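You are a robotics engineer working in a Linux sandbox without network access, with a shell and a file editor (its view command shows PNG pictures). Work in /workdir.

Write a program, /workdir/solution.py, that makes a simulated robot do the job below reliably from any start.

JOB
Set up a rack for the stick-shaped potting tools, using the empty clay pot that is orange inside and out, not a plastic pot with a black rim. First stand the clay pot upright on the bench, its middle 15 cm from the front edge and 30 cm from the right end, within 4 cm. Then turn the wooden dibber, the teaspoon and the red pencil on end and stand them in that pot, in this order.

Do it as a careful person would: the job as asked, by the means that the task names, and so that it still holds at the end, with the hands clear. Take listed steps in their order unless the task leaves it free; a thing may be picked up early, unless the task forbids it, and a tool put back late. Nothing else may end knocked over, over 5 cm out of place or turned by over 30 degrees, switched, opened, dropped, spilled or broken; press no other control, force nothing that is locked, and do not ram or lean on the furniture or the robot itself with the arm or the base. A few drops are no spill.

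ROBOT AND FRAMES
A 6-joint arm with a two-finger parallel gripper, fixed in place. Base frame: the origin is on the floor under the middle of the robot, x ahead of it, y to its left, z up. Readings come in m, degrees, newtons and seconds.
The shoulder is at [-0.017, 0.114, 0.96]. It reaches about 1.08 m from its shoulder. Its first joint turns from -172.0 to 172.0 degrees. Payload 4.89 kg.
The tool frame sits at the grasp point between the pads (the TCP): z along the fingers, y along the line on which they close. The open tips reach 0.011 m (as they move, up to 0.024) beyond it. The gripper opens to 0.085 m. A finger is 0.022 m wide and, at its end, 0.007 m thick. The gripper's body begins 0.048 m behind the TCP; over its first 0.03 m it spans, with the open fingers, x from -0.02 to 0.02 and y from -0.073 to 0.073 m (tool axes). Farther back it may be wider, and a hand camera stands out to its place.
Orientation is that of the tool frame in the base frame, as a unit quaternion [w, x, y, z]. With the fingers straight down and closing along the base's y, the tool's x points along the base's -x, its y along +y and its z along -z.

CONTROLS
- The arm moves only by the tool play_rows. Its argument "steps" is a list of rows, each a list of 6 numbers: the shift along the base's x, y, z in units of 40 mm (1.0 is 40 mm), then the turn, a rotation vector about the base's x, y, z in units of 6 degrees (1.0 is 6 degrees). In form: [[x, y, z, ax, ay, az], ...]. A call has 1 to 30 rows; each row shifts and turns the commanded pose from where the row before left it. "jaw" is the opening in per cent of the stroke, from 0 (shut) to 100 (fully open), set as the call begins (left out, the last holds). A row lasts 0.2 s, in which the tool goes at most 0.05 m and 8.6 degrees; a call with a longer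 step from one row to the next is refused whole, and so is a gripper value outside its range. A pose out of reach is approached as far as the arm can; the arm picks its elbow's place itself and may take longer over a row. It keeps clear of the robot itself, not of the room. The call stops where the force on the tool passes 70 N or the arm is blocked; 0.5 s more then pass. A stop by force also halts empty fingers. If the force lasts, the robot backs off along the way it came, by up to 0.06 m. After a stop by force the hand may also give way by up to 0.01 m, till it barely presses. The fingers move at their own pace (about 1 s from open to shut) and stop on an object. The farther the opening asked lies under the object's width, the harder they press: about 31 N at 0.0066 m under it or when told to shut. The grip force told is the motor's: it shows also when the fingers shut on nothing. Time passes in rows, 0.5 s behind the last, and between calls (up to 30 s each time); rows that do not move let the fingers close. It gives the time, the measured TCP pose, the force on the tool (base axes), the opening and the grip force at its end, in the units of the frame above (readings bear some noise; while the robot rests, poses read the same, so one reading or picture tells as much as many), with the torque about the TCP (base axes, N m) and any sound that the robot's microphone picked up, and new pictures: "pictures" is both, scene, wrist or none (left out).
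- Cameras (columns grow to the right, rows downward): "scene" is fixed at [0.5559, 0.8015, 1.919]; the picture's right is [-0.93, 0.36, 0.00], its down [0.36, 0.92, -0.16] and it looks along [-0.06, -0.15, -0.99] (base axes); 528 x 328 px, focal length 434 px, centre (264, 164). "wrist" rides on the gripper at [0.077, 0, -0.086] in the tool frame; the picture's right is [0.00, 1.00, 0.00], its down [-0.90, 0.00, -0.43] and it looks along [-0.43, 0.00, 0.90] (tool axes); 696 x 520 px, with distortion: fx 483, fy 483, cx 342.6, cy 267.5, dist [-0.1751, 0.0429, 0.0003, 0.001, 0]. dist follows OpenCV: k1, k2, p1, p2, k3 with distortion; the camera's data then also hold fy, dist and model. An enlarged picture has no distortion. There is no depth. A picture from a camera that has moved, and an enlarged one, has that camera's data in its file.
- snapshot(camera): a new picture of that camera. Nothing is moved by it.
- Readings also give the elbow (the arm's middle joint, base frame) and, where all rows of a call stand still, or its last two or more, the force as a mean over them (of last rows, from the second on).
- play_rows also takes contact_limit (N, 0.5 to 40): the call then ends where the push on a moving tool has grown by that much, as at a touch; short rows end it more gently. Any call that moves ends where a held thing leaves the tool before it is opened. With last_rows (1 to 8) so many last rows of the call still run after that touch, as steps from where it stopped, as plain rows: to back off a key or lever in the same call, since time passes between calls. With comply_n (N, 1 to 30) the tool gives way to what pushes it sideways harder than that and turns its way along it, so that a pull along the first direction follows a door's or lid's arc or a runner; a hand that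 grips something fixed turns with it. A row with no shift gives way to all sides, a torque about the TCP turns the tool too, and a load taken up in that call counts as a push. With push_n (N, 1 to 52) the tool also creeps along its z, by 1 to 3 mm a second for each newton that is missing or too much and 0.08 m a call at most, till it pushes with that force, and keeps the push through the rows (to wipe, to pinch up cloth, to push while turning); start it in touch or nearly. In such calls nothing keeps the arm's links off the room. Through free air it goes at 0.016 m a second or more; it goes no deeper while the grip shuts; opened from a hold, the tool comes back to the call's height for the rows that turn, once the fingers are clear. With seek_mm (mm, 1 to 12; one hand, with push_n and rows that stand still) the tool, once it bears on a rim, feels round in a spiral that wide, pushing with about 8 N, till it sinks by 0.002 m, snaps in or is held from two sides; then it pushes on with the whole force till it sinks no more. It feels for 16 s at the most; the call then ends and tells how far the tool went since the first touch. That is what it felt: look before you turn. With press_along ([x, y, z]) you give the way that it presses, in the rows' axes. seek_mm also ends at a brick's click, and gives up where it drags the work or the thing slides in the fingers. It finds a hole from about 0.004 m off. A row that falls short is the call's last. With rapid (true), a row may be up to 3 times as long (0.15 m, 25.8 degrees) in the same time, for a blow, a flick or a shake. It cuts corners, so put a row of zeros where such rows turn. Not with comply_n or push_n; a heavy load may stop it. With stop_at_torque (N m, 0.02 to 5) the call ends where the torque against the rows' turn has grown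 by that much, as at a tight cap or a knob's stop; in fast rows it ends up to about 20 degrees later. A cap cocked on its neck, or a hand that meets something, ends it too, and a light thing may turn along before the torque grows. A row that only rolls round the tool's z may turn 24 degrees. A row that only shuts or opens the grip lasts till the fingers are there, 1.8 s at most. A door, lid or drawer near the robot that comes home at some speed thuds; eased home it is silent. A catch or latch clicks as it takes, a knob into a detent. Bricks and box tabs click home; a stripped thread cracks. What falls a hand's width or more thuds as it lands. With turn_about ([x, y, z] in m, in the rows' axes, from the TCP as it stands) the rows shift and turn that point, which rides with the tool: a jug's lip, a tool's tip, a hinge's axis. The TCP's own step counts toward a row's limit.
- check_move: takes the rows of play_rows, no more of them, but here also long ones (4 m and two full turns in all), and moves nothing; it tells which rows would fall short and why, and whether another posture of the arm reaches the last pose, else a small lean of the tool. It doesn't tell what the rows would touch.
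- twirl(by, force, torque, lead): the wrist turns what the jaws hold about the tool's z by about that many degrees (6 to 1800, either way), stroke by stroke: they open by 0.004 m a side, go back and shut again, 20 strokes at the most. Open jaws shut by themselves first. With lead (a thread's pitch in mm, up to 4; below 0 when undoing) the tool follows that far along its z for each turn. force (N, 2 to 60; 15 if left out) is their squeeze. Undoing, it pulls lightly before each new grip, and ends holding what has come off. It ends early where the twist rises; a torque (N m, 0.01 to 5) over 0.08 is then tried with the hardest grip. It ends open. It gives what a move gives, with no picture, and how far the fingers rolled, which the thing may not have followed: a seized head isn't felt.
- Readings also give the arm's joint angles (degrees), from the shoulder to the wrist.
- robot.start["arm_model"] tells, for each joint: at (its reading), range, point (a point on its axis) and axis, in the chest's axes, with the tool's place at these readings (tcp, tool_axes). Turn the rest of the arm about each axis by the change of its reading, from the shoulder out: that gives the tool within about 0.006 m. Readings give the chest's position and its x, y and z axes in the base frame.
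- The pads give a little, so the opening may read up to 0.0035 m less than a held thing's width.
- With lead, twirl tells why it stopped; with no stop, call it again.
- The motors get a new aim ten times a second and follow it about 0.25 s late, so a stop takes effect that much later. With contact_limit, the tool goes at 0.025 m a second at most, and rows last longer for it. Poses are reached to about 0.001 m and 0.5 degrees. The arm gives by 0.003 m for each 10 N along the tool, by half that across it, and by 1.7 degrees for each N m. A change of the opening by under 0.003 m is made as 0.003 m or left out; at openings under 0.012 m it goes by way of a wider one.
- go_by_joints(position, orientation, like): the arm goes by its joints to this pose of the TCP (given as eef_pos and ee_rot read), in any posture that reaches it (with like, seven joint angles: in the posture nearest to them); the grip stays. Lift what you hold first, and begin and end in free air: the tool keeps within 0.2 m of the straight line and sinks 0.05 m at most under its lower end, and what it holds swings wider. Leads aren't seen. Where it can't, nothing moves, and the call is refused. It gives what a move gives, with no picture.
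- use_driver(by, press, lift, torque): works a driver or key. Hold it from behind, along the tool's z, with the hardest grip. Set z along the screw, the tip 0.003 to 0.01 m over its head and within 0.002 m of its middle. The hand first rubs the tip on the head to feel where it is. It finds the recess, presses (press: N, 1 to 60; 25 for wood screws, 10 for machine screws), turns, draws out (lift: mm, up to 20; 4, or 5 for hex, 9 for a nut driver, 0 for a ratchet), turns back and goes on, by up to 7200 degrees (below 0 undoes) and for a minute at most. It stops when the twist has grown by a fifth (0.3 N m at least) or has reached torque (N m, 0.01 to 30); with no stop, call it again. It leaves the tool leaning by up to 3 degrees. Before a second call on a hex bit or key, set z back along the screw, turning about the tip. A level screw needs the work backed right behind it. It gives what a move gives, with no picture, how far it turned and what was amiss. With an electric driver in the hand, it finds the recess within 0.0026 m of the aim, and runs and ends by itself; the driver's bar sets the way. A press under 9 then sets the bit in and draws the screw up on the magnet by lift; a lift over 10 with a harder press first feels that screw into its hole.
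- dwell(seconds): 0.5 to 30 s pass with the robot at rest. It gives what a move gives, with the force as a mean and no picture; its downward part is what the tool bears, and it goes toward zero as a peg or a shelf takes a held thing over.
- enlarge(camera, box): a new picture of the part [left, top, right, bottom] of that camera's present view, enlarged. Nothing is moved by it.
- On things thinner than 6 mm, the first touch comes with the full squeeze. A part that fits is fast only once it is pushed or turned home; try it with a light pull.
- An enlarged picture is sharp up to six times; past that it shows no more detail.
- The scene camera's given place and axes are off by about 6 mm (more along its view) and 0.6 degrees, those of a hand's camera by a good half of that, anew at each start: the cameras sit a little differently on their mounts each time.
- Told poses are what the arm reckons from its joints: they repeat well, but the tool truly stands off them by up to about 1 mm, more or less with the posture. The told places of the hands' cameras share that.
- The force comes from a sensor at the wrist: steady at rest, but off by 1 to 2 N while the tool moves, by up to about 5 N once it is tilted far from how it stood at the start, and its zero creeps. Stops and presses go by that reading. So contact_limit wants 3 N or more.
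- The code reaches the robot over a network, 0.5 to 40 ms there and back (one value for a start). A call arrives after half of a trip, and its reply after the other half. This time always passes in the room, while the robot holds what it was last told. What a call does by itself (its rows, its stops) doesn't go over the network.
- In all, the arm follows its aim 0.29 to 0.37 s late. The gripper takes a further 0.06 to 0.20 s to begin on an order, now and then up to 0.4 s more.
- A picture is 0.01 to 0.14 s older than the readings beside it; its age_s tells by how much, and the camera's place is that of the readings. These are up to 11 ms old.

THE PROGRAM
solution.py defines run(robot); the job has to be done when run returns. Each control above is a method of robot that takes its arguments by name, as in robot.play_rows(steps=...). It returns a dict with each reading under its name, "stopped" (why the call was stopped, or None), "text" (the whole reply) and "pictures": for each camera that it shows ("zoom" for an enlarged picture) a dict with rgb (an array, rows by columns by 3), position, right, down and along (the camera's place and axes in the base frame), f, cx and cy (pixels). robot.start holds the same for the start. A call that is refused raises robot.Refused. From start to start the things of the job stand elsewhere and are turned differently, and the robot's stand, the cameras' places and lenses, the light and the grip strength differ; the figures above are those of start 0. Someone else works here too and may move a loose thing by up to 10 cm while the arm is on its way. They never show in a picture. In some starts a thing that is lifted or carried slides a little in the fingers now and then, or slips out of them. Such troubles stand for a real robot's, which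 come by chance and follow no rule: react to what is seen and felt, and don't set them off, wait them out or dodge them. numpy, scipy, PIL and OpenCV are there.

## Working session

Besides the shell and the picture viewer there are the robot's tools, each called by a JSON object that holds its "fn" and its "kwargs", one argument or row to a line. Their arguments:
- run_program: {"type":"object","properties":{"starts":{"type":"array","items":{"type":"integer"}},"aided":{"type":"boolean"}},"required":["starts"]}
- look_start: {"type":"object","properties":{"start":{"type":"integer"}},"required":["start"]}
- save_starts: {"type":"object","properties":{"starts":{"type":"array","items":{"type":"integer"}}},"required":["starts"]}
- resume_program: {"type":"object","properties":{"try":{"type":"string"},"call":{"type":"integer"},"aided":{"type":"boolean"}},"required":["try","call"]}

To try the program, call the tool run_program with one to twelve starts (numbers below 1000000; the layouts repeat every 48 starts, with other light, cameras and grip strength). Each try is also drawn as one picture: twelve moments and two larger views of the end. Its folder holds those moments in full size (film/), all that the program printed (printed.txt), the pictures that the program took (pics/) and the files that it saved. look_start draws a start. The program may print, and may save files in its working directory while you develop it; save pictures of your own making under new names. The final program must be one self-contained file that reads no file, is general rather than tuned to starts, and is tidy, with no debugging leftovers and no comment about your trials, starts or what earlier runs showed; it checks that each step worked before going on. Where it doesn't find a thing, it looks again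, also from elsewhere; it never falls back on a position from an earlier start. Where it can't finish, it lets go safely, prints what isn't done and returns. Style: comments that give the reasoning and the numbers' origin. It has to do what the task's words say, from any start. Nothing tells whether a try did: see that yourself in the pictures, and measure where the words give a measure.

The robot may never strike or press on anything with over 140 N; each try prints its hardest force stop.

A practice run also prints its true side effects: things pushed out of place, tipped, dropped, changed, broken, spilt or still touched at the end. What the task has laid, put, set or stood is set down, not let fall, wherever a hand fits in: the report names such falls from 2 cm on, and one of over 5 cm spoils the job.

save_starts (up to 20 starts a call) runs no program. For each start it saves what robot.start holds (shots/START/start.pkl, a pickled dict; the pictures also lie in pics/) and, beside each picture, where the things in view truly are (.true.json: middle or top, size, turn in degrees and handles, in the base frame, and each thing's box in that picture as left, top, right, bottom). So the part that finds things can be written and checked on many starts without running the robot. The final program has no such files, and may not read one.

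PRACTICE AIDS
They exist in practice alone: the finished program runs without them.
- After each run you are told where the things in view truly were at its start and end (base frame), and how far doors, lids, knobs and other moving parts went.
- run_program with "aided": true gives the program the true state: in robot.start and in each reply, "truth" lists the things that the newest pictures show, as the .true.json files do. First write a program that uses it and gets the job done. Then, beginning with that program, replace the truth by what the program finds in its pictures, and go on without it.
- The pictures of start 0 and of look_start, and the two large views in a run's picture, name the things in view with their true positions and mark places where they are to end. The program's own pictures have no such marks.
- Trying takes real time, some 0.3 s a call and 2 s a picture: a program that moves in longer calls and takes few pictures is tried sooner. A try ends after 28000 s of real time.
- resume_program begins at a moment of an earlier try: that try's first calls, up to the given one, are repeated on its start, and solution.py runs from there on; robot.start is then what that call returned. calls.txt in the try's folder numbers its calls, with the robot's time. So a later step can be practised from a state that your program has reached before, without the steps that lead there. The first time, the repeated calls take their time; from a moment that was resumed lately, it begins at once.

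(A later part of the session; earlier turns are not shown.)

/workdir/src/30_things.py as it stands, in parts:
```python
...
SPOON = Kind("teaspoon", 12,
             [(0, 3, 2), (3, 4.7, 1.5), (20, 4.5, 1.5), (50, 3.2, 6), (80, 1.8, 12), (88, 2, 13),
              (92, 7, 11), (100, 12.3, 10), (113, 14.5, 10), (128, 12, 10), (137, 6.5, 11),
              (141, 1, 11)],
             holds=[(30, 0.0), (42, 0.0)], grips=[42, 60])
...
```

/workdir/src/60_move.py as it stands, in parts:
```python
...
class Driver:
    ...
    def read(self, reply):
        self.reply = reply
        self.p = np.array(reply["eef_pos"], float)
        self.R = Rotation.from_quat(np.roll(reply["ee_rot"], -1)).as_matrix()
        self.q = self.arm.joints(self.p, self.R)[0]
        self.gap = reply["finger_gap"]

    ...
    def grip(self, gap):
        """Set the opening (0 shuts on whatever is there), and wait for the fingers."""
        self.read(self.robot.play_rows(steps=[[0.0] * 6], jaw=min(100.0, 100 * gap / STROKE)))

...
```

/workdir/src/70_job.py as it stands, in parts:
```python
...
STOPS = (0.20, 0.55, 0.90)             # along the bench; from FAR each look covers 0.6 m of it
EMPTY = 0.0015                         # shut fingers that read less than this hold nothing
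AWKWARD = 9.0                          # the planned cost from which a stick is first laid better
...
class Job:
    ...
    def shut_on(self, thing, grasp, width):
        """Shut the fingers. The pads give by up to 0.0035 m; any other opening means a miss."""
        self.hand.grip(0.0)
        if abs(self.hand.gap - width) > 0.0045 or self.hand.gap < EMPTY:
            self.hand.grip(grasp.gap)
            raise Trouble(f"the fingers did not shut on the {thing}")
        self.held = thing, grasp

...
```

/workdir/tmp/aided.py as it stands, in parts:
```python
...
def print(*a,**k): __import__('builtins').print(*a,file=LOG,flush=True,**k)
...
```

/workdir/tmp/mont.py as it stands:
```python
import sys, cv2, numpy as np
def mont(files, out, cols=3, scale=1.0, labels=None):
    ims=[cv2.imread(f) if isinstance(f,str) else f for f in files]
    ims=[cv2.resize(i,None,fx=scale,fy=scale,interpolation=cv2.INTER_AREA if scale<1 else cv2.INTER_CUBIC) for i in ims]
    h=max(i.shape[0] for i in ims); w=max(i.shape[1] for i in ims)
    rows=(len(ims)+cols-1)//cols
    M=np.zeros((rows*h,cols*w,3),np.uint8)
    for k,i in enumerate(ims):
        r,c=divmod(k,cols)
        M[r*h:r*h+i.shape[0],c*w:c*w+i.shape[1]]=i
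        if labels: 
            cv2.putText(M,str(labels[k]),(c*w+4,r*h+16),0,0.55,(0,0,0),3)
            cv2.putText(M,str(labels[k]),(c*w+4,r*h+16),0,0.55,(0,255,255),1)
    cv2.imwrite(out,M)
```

{"fn": "run_program", "kwargs": {
  "starts": [6,1,2,9,13,7],
  "aided": true
}}

```text
start 6: the program ran to its end; ended at 228 s after 97 calls; force stops 0; side effects: none; picture: runs/010_start6/film.png
truly, at the start (base frame, m): clay pot middle [0.619, 0.646, 0.85], turned -11.0 degrees; potting bench top [0.29, 0.926, 0.8], turned -45.0 degrees; wooden dibber middle [0.346, 0.89, 0.81], turned -57.0 degrees; teaspoon middle [0.841, 0.302, 0.807], turned -168.0 degrees; pencil middle [0.529, 0.813, 0.805], turned -178.0 degrees
truly, at the end (base frame, m): clay pot middle [0.728, 0.515, 0.85], turned -10.0 degrees; potting bench top [0.29, 0.926, 0.8], turned -45.0 degrees; wooden dibber middle [0.753, 0.493, 0.875], turned -39.0 degrees; teaspoon middle [0.758, 0.541, 0.874], turned -142.0 degrees; pencil middle [0.724, 0.542, 0.876], turned 85.0 degrees; spray head middle [0.829, 0.781, 0.896], turned -45.0 degrees; mister nozzle middle [0.796, 0.813, 0.974], turned to 90.0 degrees (shut 0.0, open 90.0); mister trigger middle [0.802, 0.808, 0.933], turned to -0.0 degrees (shut 0.0, open 20.0); pot saucer middle [0.909, 0.612, 0.812], turned -45.0 degrees; plant mister middle [0.833, 0.776, 0.868], turned -45.0 degrees; cloth drawer middle [0.708, 0.595, 0.689], slid to 0.0 (shut 0.0, open 0.3); heated propagator plug middle [1.039, 0.481, 0.848], turned -45.0 degrees; duster middle [0.661, 0.644, 0.666], its own corners [[0.517, 0.637, 0.666], [0.662, 0.503, 0.667], [0.797, 0.649, 0.667], [0.652, 0.782, 0.667]], 100% lying open; plant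 label middle [0.632, 0.845, 0.804], turned -35.0 degrees
truly, parts that move: mister nozzle turns from 0 (shut) to 90 (open) degrees: 90 at the start, 90 to 90 on the way, 90 at the end; mister trigger turns from 0 (shut) to 20 (open) degrees: -0 at the start, -0 to -0 on the way, -0 at the end; cloth drawer slides from 0 (shut) to 300 (open) mm: 0 at the start, 0 to 0 on the way, 0 at the end; label drawer slides from 0 (shut) to 300 (open) mm: 0 at the start, 0 to 0 on the way, 0 at the end
The clay pot is in its place, with the dibber, the teaspoon and the pencil in it.
0 troubles:

start 1: the program ran to its end; ended at 225 s after 97 calls; force stops 0; side effects: none; picture: runs/010_start1/film.png
truly, at the start (base frame, m): clay pot middle [0.731, 0.554, 0.85], turned 117.0 degrees; potting bench top [0.325, 0.891, 0.8], turned -45.0 degrees; wooden dibber middle [0.347, 0.976, 0.81], turned -62.0 degrees; teaspoon middle [0.913, 0.272, 0.807], turned -116.0 degrees; pencil middle [0.578, 0.68, 0.804], turned 110.0 degrees
truly, at the end (base frame, m): clay pot middle [0.766, 0.483, 0.85], turned 114.0 degrees; potting bench top [0.325, 0.891, 0.8], turned -45.0 degrees; wooden dibber middle [0.79, 0.46, 0.875], turned -35.0 degrees; teaspoon middle [0.797, 0.507, 0.874], turned -138.0 degrees; pencil middle [0.764, 0.511, 0.876], turned -107.0 degrees; spray head middle [0.864, 0.745, 0.896], turned -45.0 degrees; pot saucer middle [0.944, 0.576, 0.812], turned -45.0 degrees; plant mister middle [0.868, 0.741, 0.868], turned -45.0 degrees; heated propagator plug middle [1.075, 0.445, 0.848], turned -45.0 degrees; plant label middle [0.668, 0.81, 0.804], turned -35.0 degrees; heated propagator cord middle [1.082, 0.51, 0.812]; propagator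 switch middle [0.943, 0.788, 0.834], turned to -12.0 degrees (shut -12.0, open 12.0)
truly, parts that move: cloth drawer slides from 0 (shut) to 300 (open) mm: 0 at the start, 0 to 0 on the way, 0 at the end; propagator switch turns from -12 (shut) to 12 (open) degrees: -12 at the start, -12 to -12 on the way, -12 at the end; thermostat dial turns from -90 (shut) to 90 (open) degrees: -90 at the start, -90 to -90 on the way, -90 at the end; label drawer slides from 0 (shut) to 300 (open) mm: 0 at the start, 0 to 0 on the way, 0 at the end; propagator lid turns from 0 (shut) to 98 (open) degrees: -0 at the start, -0 to -0 on the way, -0 at the end
The clay pot is in its place, with the dibber, the teaspoon and the pencil in it.
0 troubles:

start 2: the program ran to its end; ended at 267 s after 116 calls; force stops 0; side effects: none; picture: runs/010_start2/film.png
truly, at the start (base frame, m): clay pot middle [0.658, 0.686, 0.85], turned 5.0 degrees; potting bench top [0.29, 0.997, 0.8], turned -45.0 degrees; wooden dibber middle [0.212, 1.065, 0.81], turned 75.0 degrees; teaspoon middle [0.811, 0.383, 0.807], turned -6.0 degrees; pencil middle [0.365, 0.863, 0.804], turned 111.0 degrees
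truly, at the end (base frame, m): clay pot middle [0.726, 0.584, 0.85], turned 6.0 degrees; potting bench top [0.29, 0.997, 0.8], turned -45.0 degrees; wooden dibber middle [0.751, 0.566, 0.875], turned 158.0 degrees; teaspoon middle [0.755, 0.61, 0.874], turned -138.0 degrees; pencil middle [0.717, 0.608, 0.875], turned -75.0 degrees; spray head middle [0.829, 0.851, 0.896], turned -45.0 degrees; pot saucer middle [0.909, 0.682, 0.812], turned -45.0 degrees; heated propagator plug middle [1.039, 0.552, 0.848], turned -45.0 degrees; plant mister middle [0.833, 0.847, 0.868], turned -45.0 degrees; cloth drawer middle [0.708, 0.665, 0.689], slid to 0.0 (shut 0.0, open 0.3); heated propagator cord middle [1.047, 0.616, 0.812]
truly, parts that move: cloth drawer slides from 0 (shut) to 300 (open) mm: 0 at the start, 0 to 0 on the way, 0 at the end; thermostat dial turns from -90 (shut) to 90 (open) degrees: -90 at the start, -90 to -90 on the way, -90 at the end; label drawer slides from 0 (shut) to 300 (open) mm: 0 at the start, 0 to 0 on the way, 0 at the end
The clay pot is in its place, with the dibber, the teaspoon and the pencil in it.
3 troubles: 67s pick wooden dibber/expect wooden dibber: the wooden dibber is not where it was | 137s pick teaspoon/shut_on teaspoon: the fingers did not shut on the teaspoon | 213s stand_stick red pencil/insert: stopped in row 19: the held thing left the tool; the command

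start 9: the program ran to its end; ended at 187 s after 82 calls; force stops 0; side effects: none; picture: runs/010_start9/film.png
truly, at the start (base frame, m): clay pot middle [0.514, 0.66, 0.85], turned 145.0 degrees; potting bench top [0.255, 0.891, 0.8], turned -45.0 degrees; wooden dibber middle [0.247, 0.885, 0.81], turned -28.0 degrees; teaspoon middle [0.855, 0.33, 0.807], turned 125.0 degrees; pencil middle [0.411, 0.619, 0.804], turned 121.0 degrees
truly, at the end (base frame, m): clay pot middle [0.69, 0.481, 0.85], turned 149.0 degrees; potting bench top [0.255, 0.891, 0.8], turned -45.0 degrees; wooden dibber middle [0.699, 0.468, 0.865], turned -60.0 degrees; teaspoon middle [0.728, 0.49, 0.874], turned -167.0 degrees; pencil middle [0.702, 0.523, 0.89], turned -107.0 degrees; spray head middle [0.793, 0.745, 0.896], turned -45.0 degrees; mister nozzle middle [0.761, 0.778, 0.974], turned to 90.0 degrees (shut 0.0, open 90.0); pot saucer middle [0.873, 0.576, 0.812], turned -45.0 degrees; mister trigger middle [0.766, 0.772, 0.933], turned to -0.0 degrees (shut 0.0, open 20.0); plant mister middle [0.798, 0.741, 0.868], turned -45.0 degrees; heated propagator plug middle [1.004, 0.445, 0.848], turned -45.0 degrees; cloth drawer middle [0.673, 0.559, 0.689], slid to 0.0 (shut 0.0, open 0.3); heated propagator cord middle [1.011, 0.51, 0.812]
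truly, parts that move: mister nozzle turns from 0 (shut) to 90 (open) degrees: 90 at the start, 90 to 90 on the way, 90 at the end; mister trigger turns from 0 (shut) to 20 (open) degrees: -0 at the start, -0 to -0 on the way, -0 at the end; cloth drawer slides from 0 (shut) to 300 (open) mm: 0 at the start, 0 to 0 on the way, 0 at the end; label drawer slides from 0 (shut) to 300 (open) mm: 0 at the start, 0 to 0 on the way, 0 at the end; thermostat dial turns from -90 (shut) to 90 (open) degrees: -90 at the start, -90 to -90 on the way, -90 at the end; propagator switch turns from -12 (shut) to 12 (open) degrees: -12 at the start, -12 to -12 on the way, -12 at the end; propagator lid turns from 0 (shut) to 98 (open) degrees: -0 at the start, -0 to -0 on the way, -0 at the end
The clay pot is in its place, with the dibber, the teaspoon and the pencil in it.
0 troubles:

start 13: the program ran to its end; ended at 279 s after 127 calls; force stops 0; side effects: none; picture: runs/010_start13/film.png
truly, at the start (base frame, m): clay pot middle [0.543, 0.707, 0.85], turned 47.0 degrees; potting bench top [0.29, 0.926, 0.8], turned -45.0 degrees; wooden dibber middle [0.391, 0.988, 0.81], turned -51.0 degrees; teaspoon middle [0.903, 0.425, 0.807], turned 126.0 degrees; pencil middle [0.269, 0.851, 0.804], turned -138.0 degrees
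truly, at the end (base frame, m): clay pot middle [0.733, 0.515, 0.85], turned 43.0 degrees; potting bench top [0.29, 0.926, 0.8], turned -45.0 degrees; wooden dibber middle [0.729, 0.546, 0.875], turned -84.0 degrees; teaspoon middle [0.765, 0.534, 0.873], turned -125.0 degrees; pencil middle [0.765, 0.487, 0.89], turned -45.0 degrees; spray head middle [0.829, 0.781, 0.896], turned -45.0 degrees; pot saucer middle [0.909, 0.612, 0.812], turned -45.0 degrees; plant mister middle [0.833, 0.776, 0.868], turned -45.0 degrees; cloth drawer middle [0.708, 0.595, 0.689], slid to 0.0 (shut 0.0, open 0.3); heated propagator plug middle [1.039, 0.481, 0.848], turned -45.0 degrees; plant label middle [0.632, 0.845, 0.804], turned -35.0 degrees; propagator switch middle [0.907, 0.824, 0.834], turned to -12.0 degrees (shut -12.0, open 12.0); heated propagator cord middle [1.047, 0.546, 0.812]
truly, parts that move: propagator switch turns from -12 (shut) to 12 (open) degrees: -12 at the start, -12 to -12 on the way, -12 at the end; thermostat dial turns from -90 (shut) to 90 (open) degrees: -90 at the start, -90 to -90 on the way, -90 at the end; cloth drawer slides from 0 (shut) to 300 (open) mm: 0 at the start, 0 to 0 on the way, 0 at the end; label drawer slides from 0 (shut) to 300 (open) mm: 0 at the start, 0 to 0 on the way, 0 at the end
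The clay pot is in its place, with the dibber, the teaspoon and the pencil in it.
1 troubles: 174s pick teaspoon/shut_on teaspoon: the fingers did not shut on the teaspoon

start 7: the program ran to its end; ended at 573 s after 264 calls; force stops 0; side effects: spoon on the floor; spoon was dropped, not set down; picture: runs/010_start7/film.png
truly, at the start (base frame, m): clay pot middle [0.556, 0.678, 0.85], turned -83.0 degrees; potting bench top [0.29, 0.856, 0.8], turned -45.0 degrees; wooden dibber middle [0.299, 0.909, 0.81], turned -50.0 degrees; teaspoon middle [0.776, 0.269, 0.807], turned 8.0 degrees; pencil middle [0.437, 0.725, 0.804], turned 41.0 degrees
truly, at the end (base frame, m): clay pot middle [0.733, 0.44, 0.85], turned -85.0 degrees; potting bench top [0.29, 0.856, 0.8], turned -45.0 degrees; wooden dibber middle [0.749, 0.412, 0.876], turned -55.0 degrees; teaspoon middle [0.661, 0.135, 0.007], turned 112.0 degrees; pencil middle [0.437, 0.725, 0.804], turned 41.0 degrees; spray head middle [0.829, 0.71, 0.896], turned -45.0 degrees; mister nozzle middle [0.796, 0.742, 0.974], turned to 90.0 degrees (shut 0.0, open 90.0); mister trigger middle [0.802, 0.737, 0.933], turned to -0.0 degrees (shut 0.0, open 20.0); pot saucer middle [0.909, 0.541, 0.812], turned -45.0 degrees; plant mister middle [0.833, 0.706, 0.868], turned -45.0 degrees
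truly, parts that move: mister nozzle turns from 0 (shut) to 90 (open) degrees: 90 at the start, 90 to 90 on the way, 90 at the end; mister trigger turns from 0 (shut) to 20 (open) degrees: -0 at the start, -0 to -0 on the way, -0 at the end; cloth drawer slides from 0 (shut) to 300 (open) mm: 0 at the start, 0 to 0 on the way, 0 at the end; label drawer slides from 0 (shut) to 300 (open) mm: 0 at the start, 0 to 0 on the way, 0 at the end; propagator switch turns from -12 (shut) to 12 (open) degrees: -12 at the start, -12 to -12 on the way, -12 at the end
Stopped because the teaspoon was not found. Not done: stand the teaspoon in the pot; stand the red pencil in the pot; see that it all holds
15 troubles: 66s pick wooden dibber/expect wooden dibber: the wooden dibber is not where it was | 124s pick teaspoon/expect teaspoon: the teaspoon is not where it was | 155s stand_stick teaspoon/insert: stopped in row 10: the held thing left the tool; the command | 181s pick teaspoon/shut_on teaspoon: the fingers did not shut on the teaspoon
```

```bash
cd /workdir && grep -v "fits\|look" runs/010_start7/log.txt | cut -c1-230 | sed -n 20,170p
```

```text
   66     TROUBLE in expect: the wooden dibber is not where it was gap 0.0421 p [0.3331 0.8722 0.866 ]
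   66  recover
   69  find wooden dibber
   75   ->direct_grasp <cost=4.576 place=0.112 tilt=-30.0 skew=0.0 q=[57, 63, 47, 119, 61, -71]>
   75  pick wooden dibber <cost=4.576 place=0.112 tilt=-30.0 skew=0.0 q=[57, 63, 47, 119, 61, -71]>
   82    expect wooden dibber
   85     ->feel True [0.0, 0.0, 0.006] gap 0.0421
   88     ->shut_on 0.0152
   90  insert
   90     ->stand <cost=2.07 bearing=300.0 q=[36, 55, 53, 100, 141, -81]> room 0.0113
   97    expect_pot
  105     ->feel True [0.0, 0.0, 0.019] gap 0.0152
  110    find clay pot
  114   ->check_pot {'wooden dibber': '302.0000'} nearer 0.005076190424684275 wooden dibber [0.749, 0.412, 0.876] tilt 77 z [0.805, 0.947]
  114stand_stick teaspoon
  114  find teaspoon
  116   ->direct_grasp <cost=6.571 place=0.03 tilt=20.0 skew=0.0 q=[11, 37, 98, 155, 91, 1]>
  116  pick teaspoon <cost=6.571 place=0.03 tilt=20.0 skew=0.0 q=[11, 37, 98, 155, 91, 1]>
  124    expect teaspoon
        agrees teaspoon seen 0.94 score 0.11 e(-78,29,2)
  124     TROUBLE in expect: the teaspoon is not where it was gap 0.0363 p [0.7359 0.2598 0.8665]
  124  recover
  127  find teaspoon
  136   ->direct_grasp <cost=5.873 place=0.03 tilt=30.0 skew=0.0 q=[8, 44, 91, 165, 92, 3]>
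  136  pick teaspoon <cost=5.873 place=0.03 tilt=30.0 skew=0.0 q=[8, 44, 91, 165, 92, 3]>
  145    expect teaspoon
        agrees teaspoon seen 1.00 score 0.45 e(4,-0,-2)
  148     ->feel True [-0.001, -0.0, 0.007] gap 0.0363
  151     ->shut_on 0.0086
  153  insert
  153     ->stand <cost=5.193 bearing=15.0 q=[31, 46, 89, 186, 117, -163]> room 0.0131
  155   TROUBLE in insert: stopped in row 10: the held thing left the tool; the commanded pose is now the measured one gap 0.0 p [0.8128 0.2827 0.9241]
  155  recover
  158  find teaspoon
  165   ->direct_grasp <cost=6.415 place=0.03 tilt=20.0 skew=0.0 q=[4, 44, 83, 141, 75, -47]>
  165  pick teaspoon <cost=6.415 place=0.03 tilt=20.0 skew=0.0 q=[4, 44, 83, 141, 75, -47]>
  174    expect teaspoon
        agrees teaspoon seen 1.00 score 0.62 e(4,-1,2)
  177     ->feel True [0.0, -0.0, 0.007] gap 0.0355
  181     TROUBLE in shut_on: the fingers did not shut on the teaspoon gap 0.0359 p [0.8044 0.2511 0.8267]
  181  recover
  184  find teaspoon
  190   ->direct_grasp <cost=6.467 place=0.03 tilt=20.0 skew=0.0 q=[6, 44, 85, 146, 81, -27]>
  190  pick teaspoon <cost=6.467 place=0.03 tilt=20.0 skew=0.0 q=[6, 44, 85, 146, 81, -27]>
  198    expect teaspoon
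        agrees teaspoon seen 1.00 score 0.63 e(2,-1,-1)
  202     ->feel True [-0.0, 0.0, 0.007] gap 0.0363
  206     TROUBLE in shut_on: the fingers did not shut on the teaspoon gap 0.0359 p [0.8062 0.2478 0.827 ]
  206  recover
  209  find teaspoon
  215   ->direct_grasp <cost=6.4 place=0.03 tilt=20.0 skew=0.0 q=[4, 44, 83, 141, 75, -46]>
  215  pick teaspoon <cost=6.4 place=0.03 tilt=20.0 skew=0.0 q=[4, 44, 83, 141, 75, -46]>
  223    expect teaspoon
        agrees teaspoon seen 1.00 score 0.61 e(2,-2,-2)
  226     ->feel True [0.001, 0.0, 0.007] gap 0.0363
  230     TROUBLE in shut_on: the fingers did not shut on the teaspoon gap 0.0359 p [0.8089 0.2448 0.8268]
  230  recover
  233  find teaspoon
  239   ->direct_grasp <cost=6.324 place=0.03 tilt=20.0 skew=0.0 q=[3, 46, 78, 132, 72, -65]>
  239  pick teaspoon <cost=6.324 place=0.03 tilt=20.0 skew=0.0 q=[3, 46, 78, 132, 72, -65]>
  246    expect teaspoon
        agrees teaspoon seen 0.98 score 0.63 e(1,-2,-1)
  249     ->feel True [-0.0, 0.0, 0.007] gap 0.0359
  253     TROUBLE in shut_on: the fingers did not shut on the teaspoon gap 0.0359 p [0.8107 0.2428 0.8267]
  253  recover
  256  find teaspoon
  262   ->direct_grasp <cost=6.225 place=0.03 tilt=20.0 skew=0.0 q=[2, 47, 73, 123, 70, -83]>
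  262  pick teaspoon <cost=6.225 place=0.03 tilt=20.0 skew=0.0 q=[2, 47, 73, 123, 70, -83]>
  269    expect teaspoon
        agrees teaspoon seen 1.00 score 0.67 e(1,-2,-2)
  272     ->feel True [0.0, -0.001, 0.007] gap 0.0363
  277     TROUBLE in shut_on: the fingers did not shut on the teaspoon gap 0.0359 p [0.812  0.2417 0.8267]
  277  recover
  280  find teaspoon
  284   ->direct_grasp <cost=6.15 place=0.03 tilt=20.0 skew=0.0 q=[2, 50, 66, 113, 70, -101]>
  284  pick teaspoon <cost=6.15 place=0.03 tilt=20.0 skew=0.0 q=[2, 50, 66, 113, 70, -101]>
  291    expect teaspoon
        agrees teaspoon seen 1.00 score 0.56 e(-0,-1,-2)
  294     ->feel True [0.0, -0.0, 0.007] gap 0.0363
  299     TROUBLE in shut_on: the fingers did not shut on the teaspoon gap 0.0359 p [0.8138 0.2435 0.8269]
  299  recover
  302  find teaspoon
  306   ->direct_grasp <cost=6.1 place=0.03 tilt=20.0 skew=0.0 q=[3, 53, 59, 102, 72, -118]>
  306  pick teaspoon <cost=6.1 place=0.03 tilt=20.0 skew=0.0 q=[3, 53, 59, 102, 72, -118]>
  312    expect teaspoon
        agrees teaspoon seen 1.00 score 0.69 e(-1,-1,-0)
  315     ->feel True [0.001, -0.0, 0.007] gap 0.0367
  319     TROUBLE in shut_on: the fingers did not shut on the teaspoon gap 0.0359 p [0.8143 0.2434 0.8267]
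  319  recover
  322  find teaspoon
  326   ->direct_grasp <cost=6.17 place=0.03 tilt=20.0 skew=0.0 q=[4, 56, 52, 94, 76, -135]>
  326  pick teaspoon <cost=6.17 place=0.03 tilt=20.0 skew=0.0 q=[4, 56, 52, 94, 76, -135]>
  332    expect teaspoon
        agrees teaspoon seen 1.00 score 0.61 e(-2,-1,-1)
  336     ->feel True [-0.0, 0.0, 0.007] gap 0.0359
  340     TROUBLE in shut_on: the fingers did not shut on the teaspoon gap 0.0359 p [0.8125 0.2442 0.8266]
  340  recover
  343  find teaspoon
  347   ->direct_grasp <cost=6.233 place=0.03 tilt=20.0 skew=0.0 q=[5, 59, 44, 87, 80, -150]>
  347  pick teaspoon <cost=6.233 place=0.03 tilt=20.0 skew=0.0 q=[5, 59, 44, 87, 80, -150]>
  353    expect teaspoon
        agrees teaspoon seen 1.00 score 0.67 e(1,-2,-1)
  356     ->feel True [0.0, -0.0, 0.007] gap 0.0367
  361     TROUBLE in shut_on: the fingers did not shut on the teaspoon gap 0.0359 p [0.8137 0.2411 0.8266]
  361  recover
  363  find teaspoon
  367   ->direct_grasp <cost=6.221 place=0.03 tilt=20.0 skew=0.0 q=[6, 61, 40, 83, 84, -163]>
  367  pick teaspoon <cost=6.221 place=0.03 tilt=20.0 skew=0.0 q=[6, 61, 40, 83, 84, -163]>
  374    expect teaspoon
        agrees teaspoon seen 0.92 score 0.69 e(0,-1,-3)
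  377     ->feel True [0.001, -0.0, 0.007] gap 0.0367
  381     TROUBLE in shut_on: the fingers did not shut on the teaspoon gap 0.0359 p [0.8123 0.24   0.8268]
  381  recover
  384  find teaspoon
  475    find clay pot
  480   ->check_pot {'wooden dibber': '302.0000'} nearer 0.005076190424684275 wooden dibber [0.749, 0.412, 0.876] tilt 77 z [0.805, 0.947]
  480 TROUBLE in stand_stick: the teaspoon was not found gap 0.0846 p [0.6861 0.4501 1.0752]
  480recover
  482stand_stick teaspoon
  482  find teaspoon
  563    find clay pot
  568   ->check_pot {'wooden dibber': '302.0000'} nearer 0.005076190424684275 wooden dibber [0.749, 0.412, 0.876] tilt 77 z [0.805, 0.947]
  568 TROUBLE in stand_stick: the teaspoon was not found gap 0.0846 p [0.6872 0.4497 1.0754]
  568recover
cpu 54.828309696
```

View /workdir/runs/010_start7/film.png

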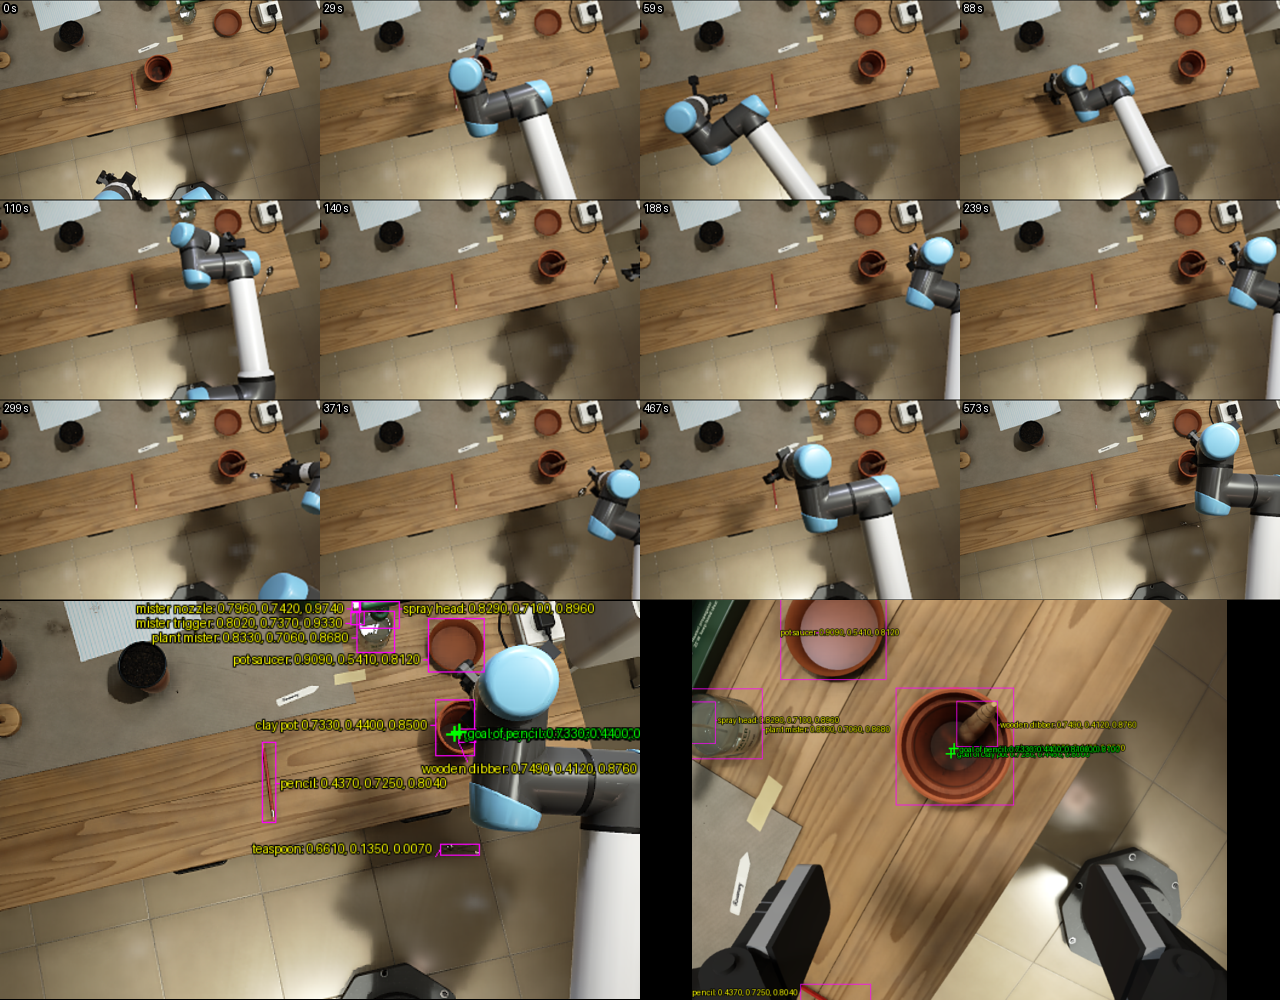

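```bash
cd /workdir && sed -n 75,110p runs/010_start7/calls.txt | cut -c1-200; for s in 1 2 6 9 13; do echo == $s; grep -A5 "pick teaspoon" runs/010_start$s/log.txt | cut -c1-160 | grep -v "expect\|insert\|stand"; done
```

```text
75 173.6 s play_rows
76 173.7 s snapshot
77 176.8 s play_rows
78 178.1 s play_rows
79 179.6 s play_rows
80 180.8 s play_rows
81 181.8 s play_rows
82 183.6 s play_rows
83 187.8 s play_rows
84 189.5 s play_rows
85 189.5 s snapshot
86 193.6 s play_rows
87 198.3 s play_rows
88 198.3 s snapshot
89 201.6 s play_rows
90 202.9 s play_rows
91 204.6 s play_rows
92 205.9 s play_rows
93 206.8 s play_rows
94 208.7 s play_rows
95 213.4 s play_rows
96 214.9 s play_rows
97 214.9 s snapshot
98 218.7 s play_rows
99 222.8 s play_rows
100 222.8 s snapshot
101 226.0 s play_rows
102 227.3 s play_rows
103 228.8 s play_rows
104 230.1 s play_rows
105 230.9 s play_rows
106 232.8 s play_rows
107 237.0 s play_rows
108 238.7 s play_rows
109 238.7 s snapshot
110 242.5 s play_rows
== 1
   99    pick teaspoon <cost=0.355 place=0.06 tilt=-5.0 skew=0.0 q=[8, 67, 33, 103, 86, -54]>
        agrees teaspoon seen 0.98 score 0.63 e(1,-1,-1)
  109       ->feel True [-0.001, 0.001, 0.008] gap 0.0296
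  112       ->shut_on 0.0072
  114    lay
--
  130  pick teaspoon <cost=5.969 place=0.03 tilt=20.0 skew=0.0 q=[14, 49, 74, 143, 94, -169]>
        agrees teaspoon seen 1.00 score 0.84 e(4,1,-1)
  139     ->feel True [0.001, 0.001, 0.007] gap 0.0361
  142     ->shut_on 0.0084
== 2
  122  pick teaspoon <cost=7.255 place=0.03 tilt=10.0 skew=0.0 q=[20, 49, 70, 128, 94, -154]>
        agrees teaspoon seen 0.96 score 0.86 e(-1,-0,0)
  132     ->feel True [0.0, 0.0, 0.007] gap 0.036
  137     TROUBLE in shut_on: the fingers did not shut on the teaspoon gap 0.036 p [0.7684 0.3876 0.827 ]
  137  recover
--
  143  pick teaspoon <cost=5.759 place=0.03 tilt=20.0 skew=0.0 q=[20, 45, 81, 145, 98, -157]>
        agrees teaspoon seen 1.00 score 0.86 e(-2,-4,-1)
  152     ->feel True [-0.0, 0.001, 0.007] gap 0.0365
  155     ->shut_on 0.0088
== 6
   98    pick teaspoon <cost=0.438 place=0.06 tilt=5.0 skew=0.0 q=[12, 62, 40, 97, 90, -1]>
        agrees teaspoon seen 1.00 score 0.51 e(-1,-0,1)
  110       ->feel True [0.0, -0.001, 0.008] gap 0.0297
  113       ->shut_on 0.0071
  114    lay
--
  133  pick teaspoon <cost=5.987 place=0.03 tilt=20.0 skew=0.0 q=[14, 49, 75, 144, 85, 166]>
        agrees teaspoon seen 1.00 score 0.79 e(2,0,0)
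  143     ->feel True [-0.0, 0.0, 0.007] gap 0.0357
  145     ->shut_on 0.0085
== 9
   97  pick teaspoon <cost=6.45 place=0.03 tilt=20.0 skew=0.0 q=[6, 70, 25, 85, 73, -121]>
        agrees teaspoon seen 1.00 score 0.78 e(1,0,0)
  106     ->feel True [-0.0, -0.0, 0.007] gap 0.036
  109     ->shut_on 0.0087
== 13
  133    pick teaspoon <cost=2.21 place=0.06 tilt=-20.0 skew=15.0 q=[23, 75, 20, 105, 107, -120]>
        agrees teaspoon seen 0.67 score 0.91 e(-0,-3,0)
  140       ->feel True [-0.001, -0.0, 0.006] gap 0.0356
  143       ->shut_on 0.0029
  145    lay
--
  159  pick teaspoon <cost=6.539 place=0.03 tilt=20.0 skew=0.0 q=[8, 48, 76, 138, 76, -44]>
        agrees teaspoon seen 0.94 score 0.58 e(-1,-3,-1)
  170     ->feel True [-0.001, -0.0, 0.006] gap 0.0369
  174     TROUBLE in shut_on: the fingers did not shut on the teaspoon gap 0.0359 p [0.8192 0.3036 0.8307]
  174  recover
--
  183  pick teaspoon <cost=6.505 place=0.03 tilt=20.0 skew=0.0 q=[7, 49, 72, 131, 72, -61]>
        agrees teaspoon seen 0.94 score 0.69 e(1,-2,1)
  195     ->feel True [-0.0, 0.001, 0.006] gap 0.0359
  197     ->shut_on 0.0088
```

```bash
cd /workdir && cat tmp/sheet.py; ls runs/010_start7 runs/010_start7/film; grep -h "agrees\|expect_pot" runs/010_start*/log.txt | grep agrees | sort | awk '{$1="";print}' | cut -c1-60 | head -60
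```

```text
import sys,pickle,re; sys.path.insert(0,'tmp')
from mont import mont
L=pickle.load(open(sys.argv[1]+'/log.pkl','rb'))
sel=[l for l in L if re.search(sys.argv[2],l['tag'])]
mont([l['pic']['rgb'][...,::-1].copy() for l in sel],'tmp/a.png',int(sys.argv[3]),float(sys.argv[4]),[l['tag'] for l in sel])
runs/010_start7:
calls.txt
film
film.png
log.pkl
log.txt
pics
printed.txt
solution.py

runs/010_start7/film:
00_0s.png
01_29s.png
02_59s.png
03_88s.png
04_110s.png
05_140s.png
06_188s.png
07_239s.png
08_299s.png
09_371s.png
10_467s.png
11_573s.png
 clay pot seen 0.83 score 0.91 e(-3,-4)
 clay pot seen 0.83 score 0.92 e(1,0)
 clay pot seen 0.83 score 0.93 e(3,-1)
 clay pot seen 0.84 score 0.88 e(3,2)
 clay pot seen 0.84 score 0.92 e(3,2)
 clay pot seen 0.84 score 0.95 e(2,-2)
 red pencil seen 0.87 score 0.97 e(-1,0,1)
 red pencil seen 1.00 score 0.91 e(-2,-5,0)
 red pencil seen 1.00 score 0.92 e(4,-5,-0)
 red pencil seen 1.00 score 0.95 e(1,1,0)
 red pencil seen 1.00 score 0.98 e(2,1,1)
 red pencil seen 1.00 score 0.98 e(2,2,1)
 teaspoon seen 0.67 score 0.91 e(-0,-3,0)
 teaspoon seen 0.92 score 0.69 e(0,-1,-3)
 teaspoon seen 0.94 score 0.11 e(-78,29,2)
 teaspoon seen 0.94 score 0.58 e(-1,-3,-1)
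 teaspoon seen 0.94 score 0.69 e(1,-2,1)
 teaspoon seen 0.96 score 0.86 e(-1,-0,0)
 teaspoon seen 0.98 score 0.63 e(1,-1,-1)
 teaspoon seen 0.98 score 0.63 e(1,-2,-1)
 teaspoon seen 1.00 score 0.45 e(4,-0,-2)
 teaspoon seen 1.00 score 0.51 e(-1,-0,1)
 teaspoon seen 1.00 score 0.56 e(-0,-1,-2)
 teaspoon seen 1.00 score 0.61 e(-2,-1,-1)
 teaspoon seen 1.00 score 0.61 e(2,-2,-2)
 teaspoon seen 1.00 score 0.62 e(4,-1,2)
 teaspoon seen 1.00 score 0.63 e(2,-1,-1)
 teaspoon seen 1.00 score 0.67 e(1,-2,-1)
 teaspoon seen 1.00 score 0.67 e(1,-2,-2)
 teaspoon seen 1.00 score 0.69 e(-1,-1,-0)
 teaspoon seen 1.00 score 0.78 e(1,0,0)
 teaspoon seen 1.00 score 0.79 e(2,0,0)
 teaspoon seen 1.00 score 0.84 e(4,1,-1)
 teaspoon seen 1.00 score 0.86 e(-2,-4,-1)
 wooden dibber seen 0.87 score 0.51 e(2,-1,1)
 wooden dibber seen 1.00 score 0.42 e(-1,-4,0)
 wooden dibber seen 1.00 score 0.45 e(3,-0,1)
 wooden dibber seen 1.00 score 0.47 e(1,2,0)
 wooden dibber seen 1.00 score 0.49 e(-0,-5,1)
 wooden dibber seen 1.00 score 0.55 e(-2,12,0)
 wooden dibber seen 1.00 score 0.59 e(-1,-0,0)
```

```bash
cd /workdir && cp solution.py tmp/sol_keep.py && cat > solution.py <<'E'
import cv2, numpy as np
def run(robot):
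    def z(n):
        r=robot.enlarge(camera='wrist',box=[193,250,493,475]); cv2.imwrite(n+'.png',r['pictures']['zoom']['rgb'][...,::-1])
        print([ (t['name'],t['centre'],t.get('tilt')) for t in r.get('truth',[]) if t['name']=='teaspoon'])
    z('z0')
    r=robot.play_rows(steps=[[0]*6],jaw=0); print(r['finger_gap'],r['force'],r['grasp_force']); z('z1')
    r=robot.play_rows(steps=[[0,0,.25,0,0,0]]*4); print(r['finger_gap'],r['force']); z('z2')
E
```

```text
(no output)
```

{"fn": "resume_program", "kwargs": {
  "try": "010_start7",
  "call": 90,
  "aided": true
}}

```text
start 7: the program ran to its end; ended at 206 s after 5 calls; force stops 0; side effects: spoon is still touched; picture: runs/011_start7/film.png
truly, at the start (base frame, m): clay pot middle [0.556, 0.678, 0.85], turned -83.0 degrees; potting bench top [0.29, 0.856, 0.8], turned -45.0 degrees; wooden dibber middle [0.299, 0.909, 0.81], turned -50.0 degrees; teaspoon middle [0.776, 0.269, 0.807], turned 8.0 degrees; pencil middle [0.437, 0.725, 0.804], turned 41.0 degrees
truly, at the end (base frame, m): clay pot middle [0.733, 0.44, 0.85], turned -85.0 degrees; potting bench top [0.29, 0.856, 0.8], turned -45.0 degrees; wooden dibber middle [0.749, 0.412, 0.876], turned -55.0 degrees; teaspoon middle [0.838, 0.273, 0.848], turned 43.0 degrees; pencil middle [0.437, 0.725, 0.804], turned 41.0 degrees; heated propagator plug middle [1.039, 0.41, 0.848], turned -45.0 degrees; pot saucer middle [0.909, 0.541, 0.812], turned -45.0 degrees; heated propagator cord middle [1.047, 0.475, 0.812]; cloth drawer middle [0.708, 0.524, 0.689], slid to 0.0 (shut 0.0, open 0.3)
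truly, parts that move: mister nozzle turns from 0 (shut) to 90 (open) degrees: 90 at the start, 90 to 90 on the way, 90 at the end; mister trigger turns from 0 (shut) to 20 (open) degrees: -0 at the start, -0 to -0 on the way, -0 at the end; cloth drawer slides from 0 (shut) to 300 (open) mm: 0 at the start, 0 to 0 on the way, 0 at the end; label drawer slides from 0 (shut) to 300 (open) mm: 0 at the start, 0 to 0 on the way, 0 at the end
[('teaspoon', [0.839, 0.272, 0.807], 18)]
0.0023 [0.6, -0.7, 3.9] 33.2
[('teaspoon', [0.839, 0.273, 0.81], 93)]
0.0023 [0.6, 0.1, -0.5]
[('teaspoon', [0.838, 0.273, 0.848], 91)]
```

```bash
cd /workdir && ls runs/011_start7 && python3 -c "
import cv2,numpy as np
im=[cv2.imread(f'runs/011_start7/z{i}.png') for i in range(3)]; print(im[0].shape); cv2.imwrite('tmp/a.png',np.hstack([cv2.resize(i,None,fx=.7,fy=.7) for i in im]))"
```

```text
calls.txt
film
film.png
pics
printed.txt
solution.py
z0.png
z1.png
z2.png
(517, 696, 3)
```

View /workdir/tmp/a.png

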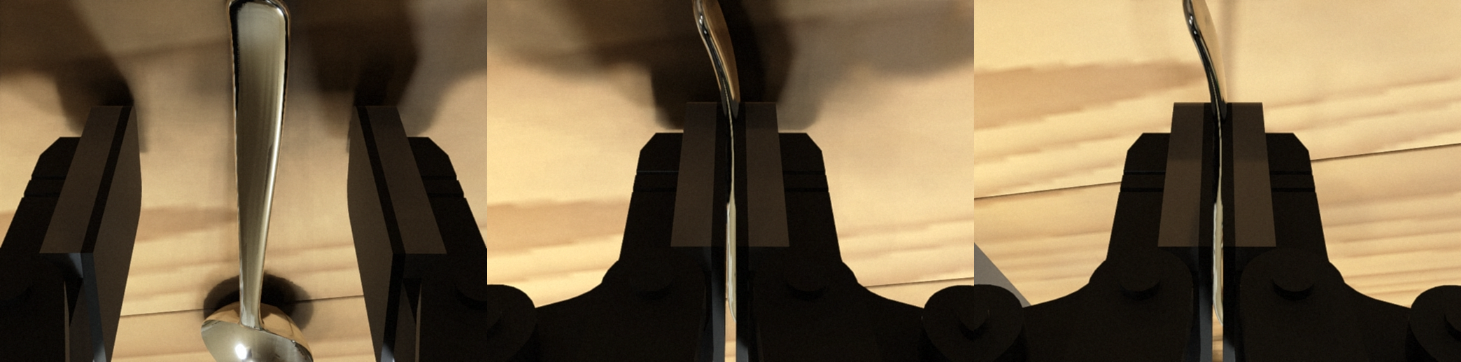

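```bash
cd /workdir && python3 - <<'E'
s=open('src/70_job.py').read()
s=s.replace('''        """Shut the fingers. The pads give by up to 0.0035 m; any other opening means a miss."""
        self.hand.grip(0.0)
        if abs(self.hand.gap - width) > 0.0045 or self.hand.gap < EMPTY:
''','''        """Shut the fingers. The pads give by up to 0.0035 m; any other opening means a miss, except
        that the spoon's flat handle may roll on edge between them, which holds as well."""
        self.hand.grip(0.0)
        least = EMPTY if thing is SPOON else max(width - 0.0045, EMPTY)
        if not least < self.hand.gap < width + 0.0045:
''')
s=s.replace("EMPTY = 0.0015 ","EMPTY = 0.001  ")
open('src/70_job.py','w').write(s)
E
grep -B12 -A8 "e(-2,12,0)" runs/010_start*/log.txt | cut -c1-200; grep -h "fits" runs/010_start*/log.txt | cut -c1-120 | grep -v "pot\|pencil" | awk '{$1="";print}' | sort | uniq | head -80
```

```text
runs/010_start1/log.txt-   30 ->check_pot {} nearer 0.00104639972688729 
runs/010_start1/log.txt-   30carry_pot [0.766, 0.485, 0.8]
runs/010_start1/log.txt-   34  expect clay pot
runs/010_start1/log.txt-        agrees clay pot seen 0.84 score 0.88 e(3,2)
runs/010_start1/log.txt-   37   ->feel False [0.0, -0.0, -0.001] gap 0.0323
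runs/010_start1/log.txt-   39   ->shut_on 0.0087
runs/010_start1/log.txt-   45   ->feel True [-0.0, 0.0, 0.013] gap 0.0072
runs/010_start1/log.txt-   48  find clay pot
runs/010_start1/log.txt-   52     ->fits clay pot 0.99e(3,1) 0.99e(3,1) 0.99e(3,1)
runs/010_start1/log.txt-   52 ->check_pot {} nearer 0.00104639972688729 
runs/010_start1/log.txt-   52stand_stick wooden dibber
runs/010_start1/log.txt-   52  find wooden dibber
runs/010_start1/log.txt:   56     ->fits wooden dibber 0.63e(-2,12,0)
runs/010_start1/log.txt-   56   ->direct_grasp <cost=5.059 place=0.112 tilt=-40.0 skew=0.0 q=[56, 74, 30, 126, 55, -55]>
runs/010_start1/log.txt-   56  pick wooden dibber <cost=5.059 place=0.112 tilt=-40.0 skew=0.0 q=[56, 74, 30, 126, 55, -55]>
runs/010_start1/log.txt-   64    expect wooden dibber
runs/010_start1/log.txt:        agrees wooden dibber seen 1.00 score 0.55 e(-2,12,0)
runs/010_start1/log.txt-   67     ->feel True [0.0, 0.001, 0.007] gap 0.0429
runs/010_start1/log.txt-   70     ->shut_on 0.0167
runs/010_start1/log.txt-   72  insert
runs/010_start1/log.txt-   72     ->stand <cost=2.143 bearing=315.0 q=[35, 57, 48, 114, 131, -104]> room 0.0114
runs/010_start1/log.txt-   78    expect_pot
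runs/010_start1/log.txt-   87     ->feel True [-0.0, -0.0, 0.006] gap 0.0167
runs/010_start1/log.txt-   92    find clay pot
runs/010_start1/log.txt-   96       ->fits clay pot 0.95e(3,1) 0.95e(3,1)
 ->fits teaspoon
 ->fits teaspoon 0.61e(2,6,1)
 ->fits teaspoon 0.64e(4,-1,2)
 ->fits teaspoon 0.65e(1,2,0)
 ->fits teaspoon 0.65e(6,-1,0)
 ->fits teaspoon 0.66e(0,-1,-3)
 ->fits teaspoon 0.68e(-0,-1,-2) 0.47e(-20,81,180) 0.46e(-46,79,-147)
 ->fits teaspoon 0.68e(-1,-1,-0) 0.46e(-45,71,-176)
 ->fits teaspoon 0.69e(1,-2,-1)
 ->fits teaspoon 0.69e(1,-2,-2)
 ->fits teaspoon 0.70e(-1,-4,0)
 ->fits teaspoon 0.70e(1,-2,1)
 ->fits teaspoon 0.70e(2,0,0)
 ->fits teaspoon 0.71e(-1,2,0)
 ->fits teaspoon 0.71e(1,-2,-1) 0.50e(32,80,179)
 ->fits teaspoon 0.72e(-1,-3,-1) 0.49e(50,66,177)
 ->fits teaspoon 0.73e(-1,-0,1)
 ->fits teaspoon 0.73e(1,-1,-1)
 ->fits teaspoon 0.73e(4,-0,-2) 0.49e(87,-1,169)
 ->fits teaspoon 0.75e(-0,-3,0) 0.46e(-49,69,175)
 ->fits teaspoon 0.75e(-1,1,-1) 0.47e(-42,-77,178)
 ->fits teaspoon 0.75e(-2,-1,-1) 0.51e(-65,58,179)
 ->fits teaspoon 0.76e(2,1,-1) 0.48e(88,14,-176)
 ->fits teaspoon 0.77e(2,-1,-1) 0.46e(70,49,-176)
 ->fits teaspoon 0.79e(1,0,0)
 ->fits teaspoon 0.79e(4,1,-1)
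 ->fits teaspoon 0.80e(-1,-0,0) 0.46e(88,-6,-178)
 ->fits teaspoon 0.80e(1,-3,1)
 ->fits teaspoon 0.82e(2,-2,-2) 0.46e(55,67,180)
 ->fits teaspoon 0.84e(-2,-4,-1)
 ->fits wooden dibber
 ->fits wooden dibber 0.54e(-113,-38,-177)
 ->fits wooden dibber 0.56e(-111,-41,-178) 0.53e(-12,27,-180) 0.53e(-12,27,-180)
 ->fits wooden dibber 0.56e(-7,19,-179) 0.54e(-14,27,-179) 0.47e(-34,49,-180)
 ->fits wooden dibber 0.58e(-4,9,0) 0.49e(53,-63,-170) 0.46e(60,-70,-169)
 ->fits wooden dibber 0.63e(-2,12,0)
 ->fits wooden dibber 0.64e(-6,5,1) 0.64e(-6,4,1)
 ->fits wooden dibber 0.76e(-0,-5,1)
 ->fits wooden dibber 0.76e(0,-6,-0) 0.57e(-2,-16,-0) 0.48e(-6,-29,-1)
 ->fits wooden dibber 0.76e(2,3,0) 0.46e(-7,8,1)
 ->fits wooden dibber 0.79e(1,2,0)
 ->fits wooden dibber 0.83e(3,-0,1)
 ->fits wooden dibber 0.84e(2,0,0) 0.55e(-4,8,-0)
 ->fits wooden dibber 0.85e(2,4,1) 0.62e(-3,14,0)
 ->fits wooden dibber 0.86e(-1,-0,0) 0.61e(-6,8,1) 0.46e(43,-54,-169)
 ->fits wooden dibber 0.86e(-1,-4,0)
 ->fits wooden dibber 0.86e(4,1,1) 0.48e(171,-169,92) 0.46e(153,-185,93)
 ->fits wooden dibber 0.87e(-1,-4,0)
 ->fits wooden dibber 0.88e(2,-1,1) 0.68e(-3,7,-0) 0.50e(-109,-40,-176)
```

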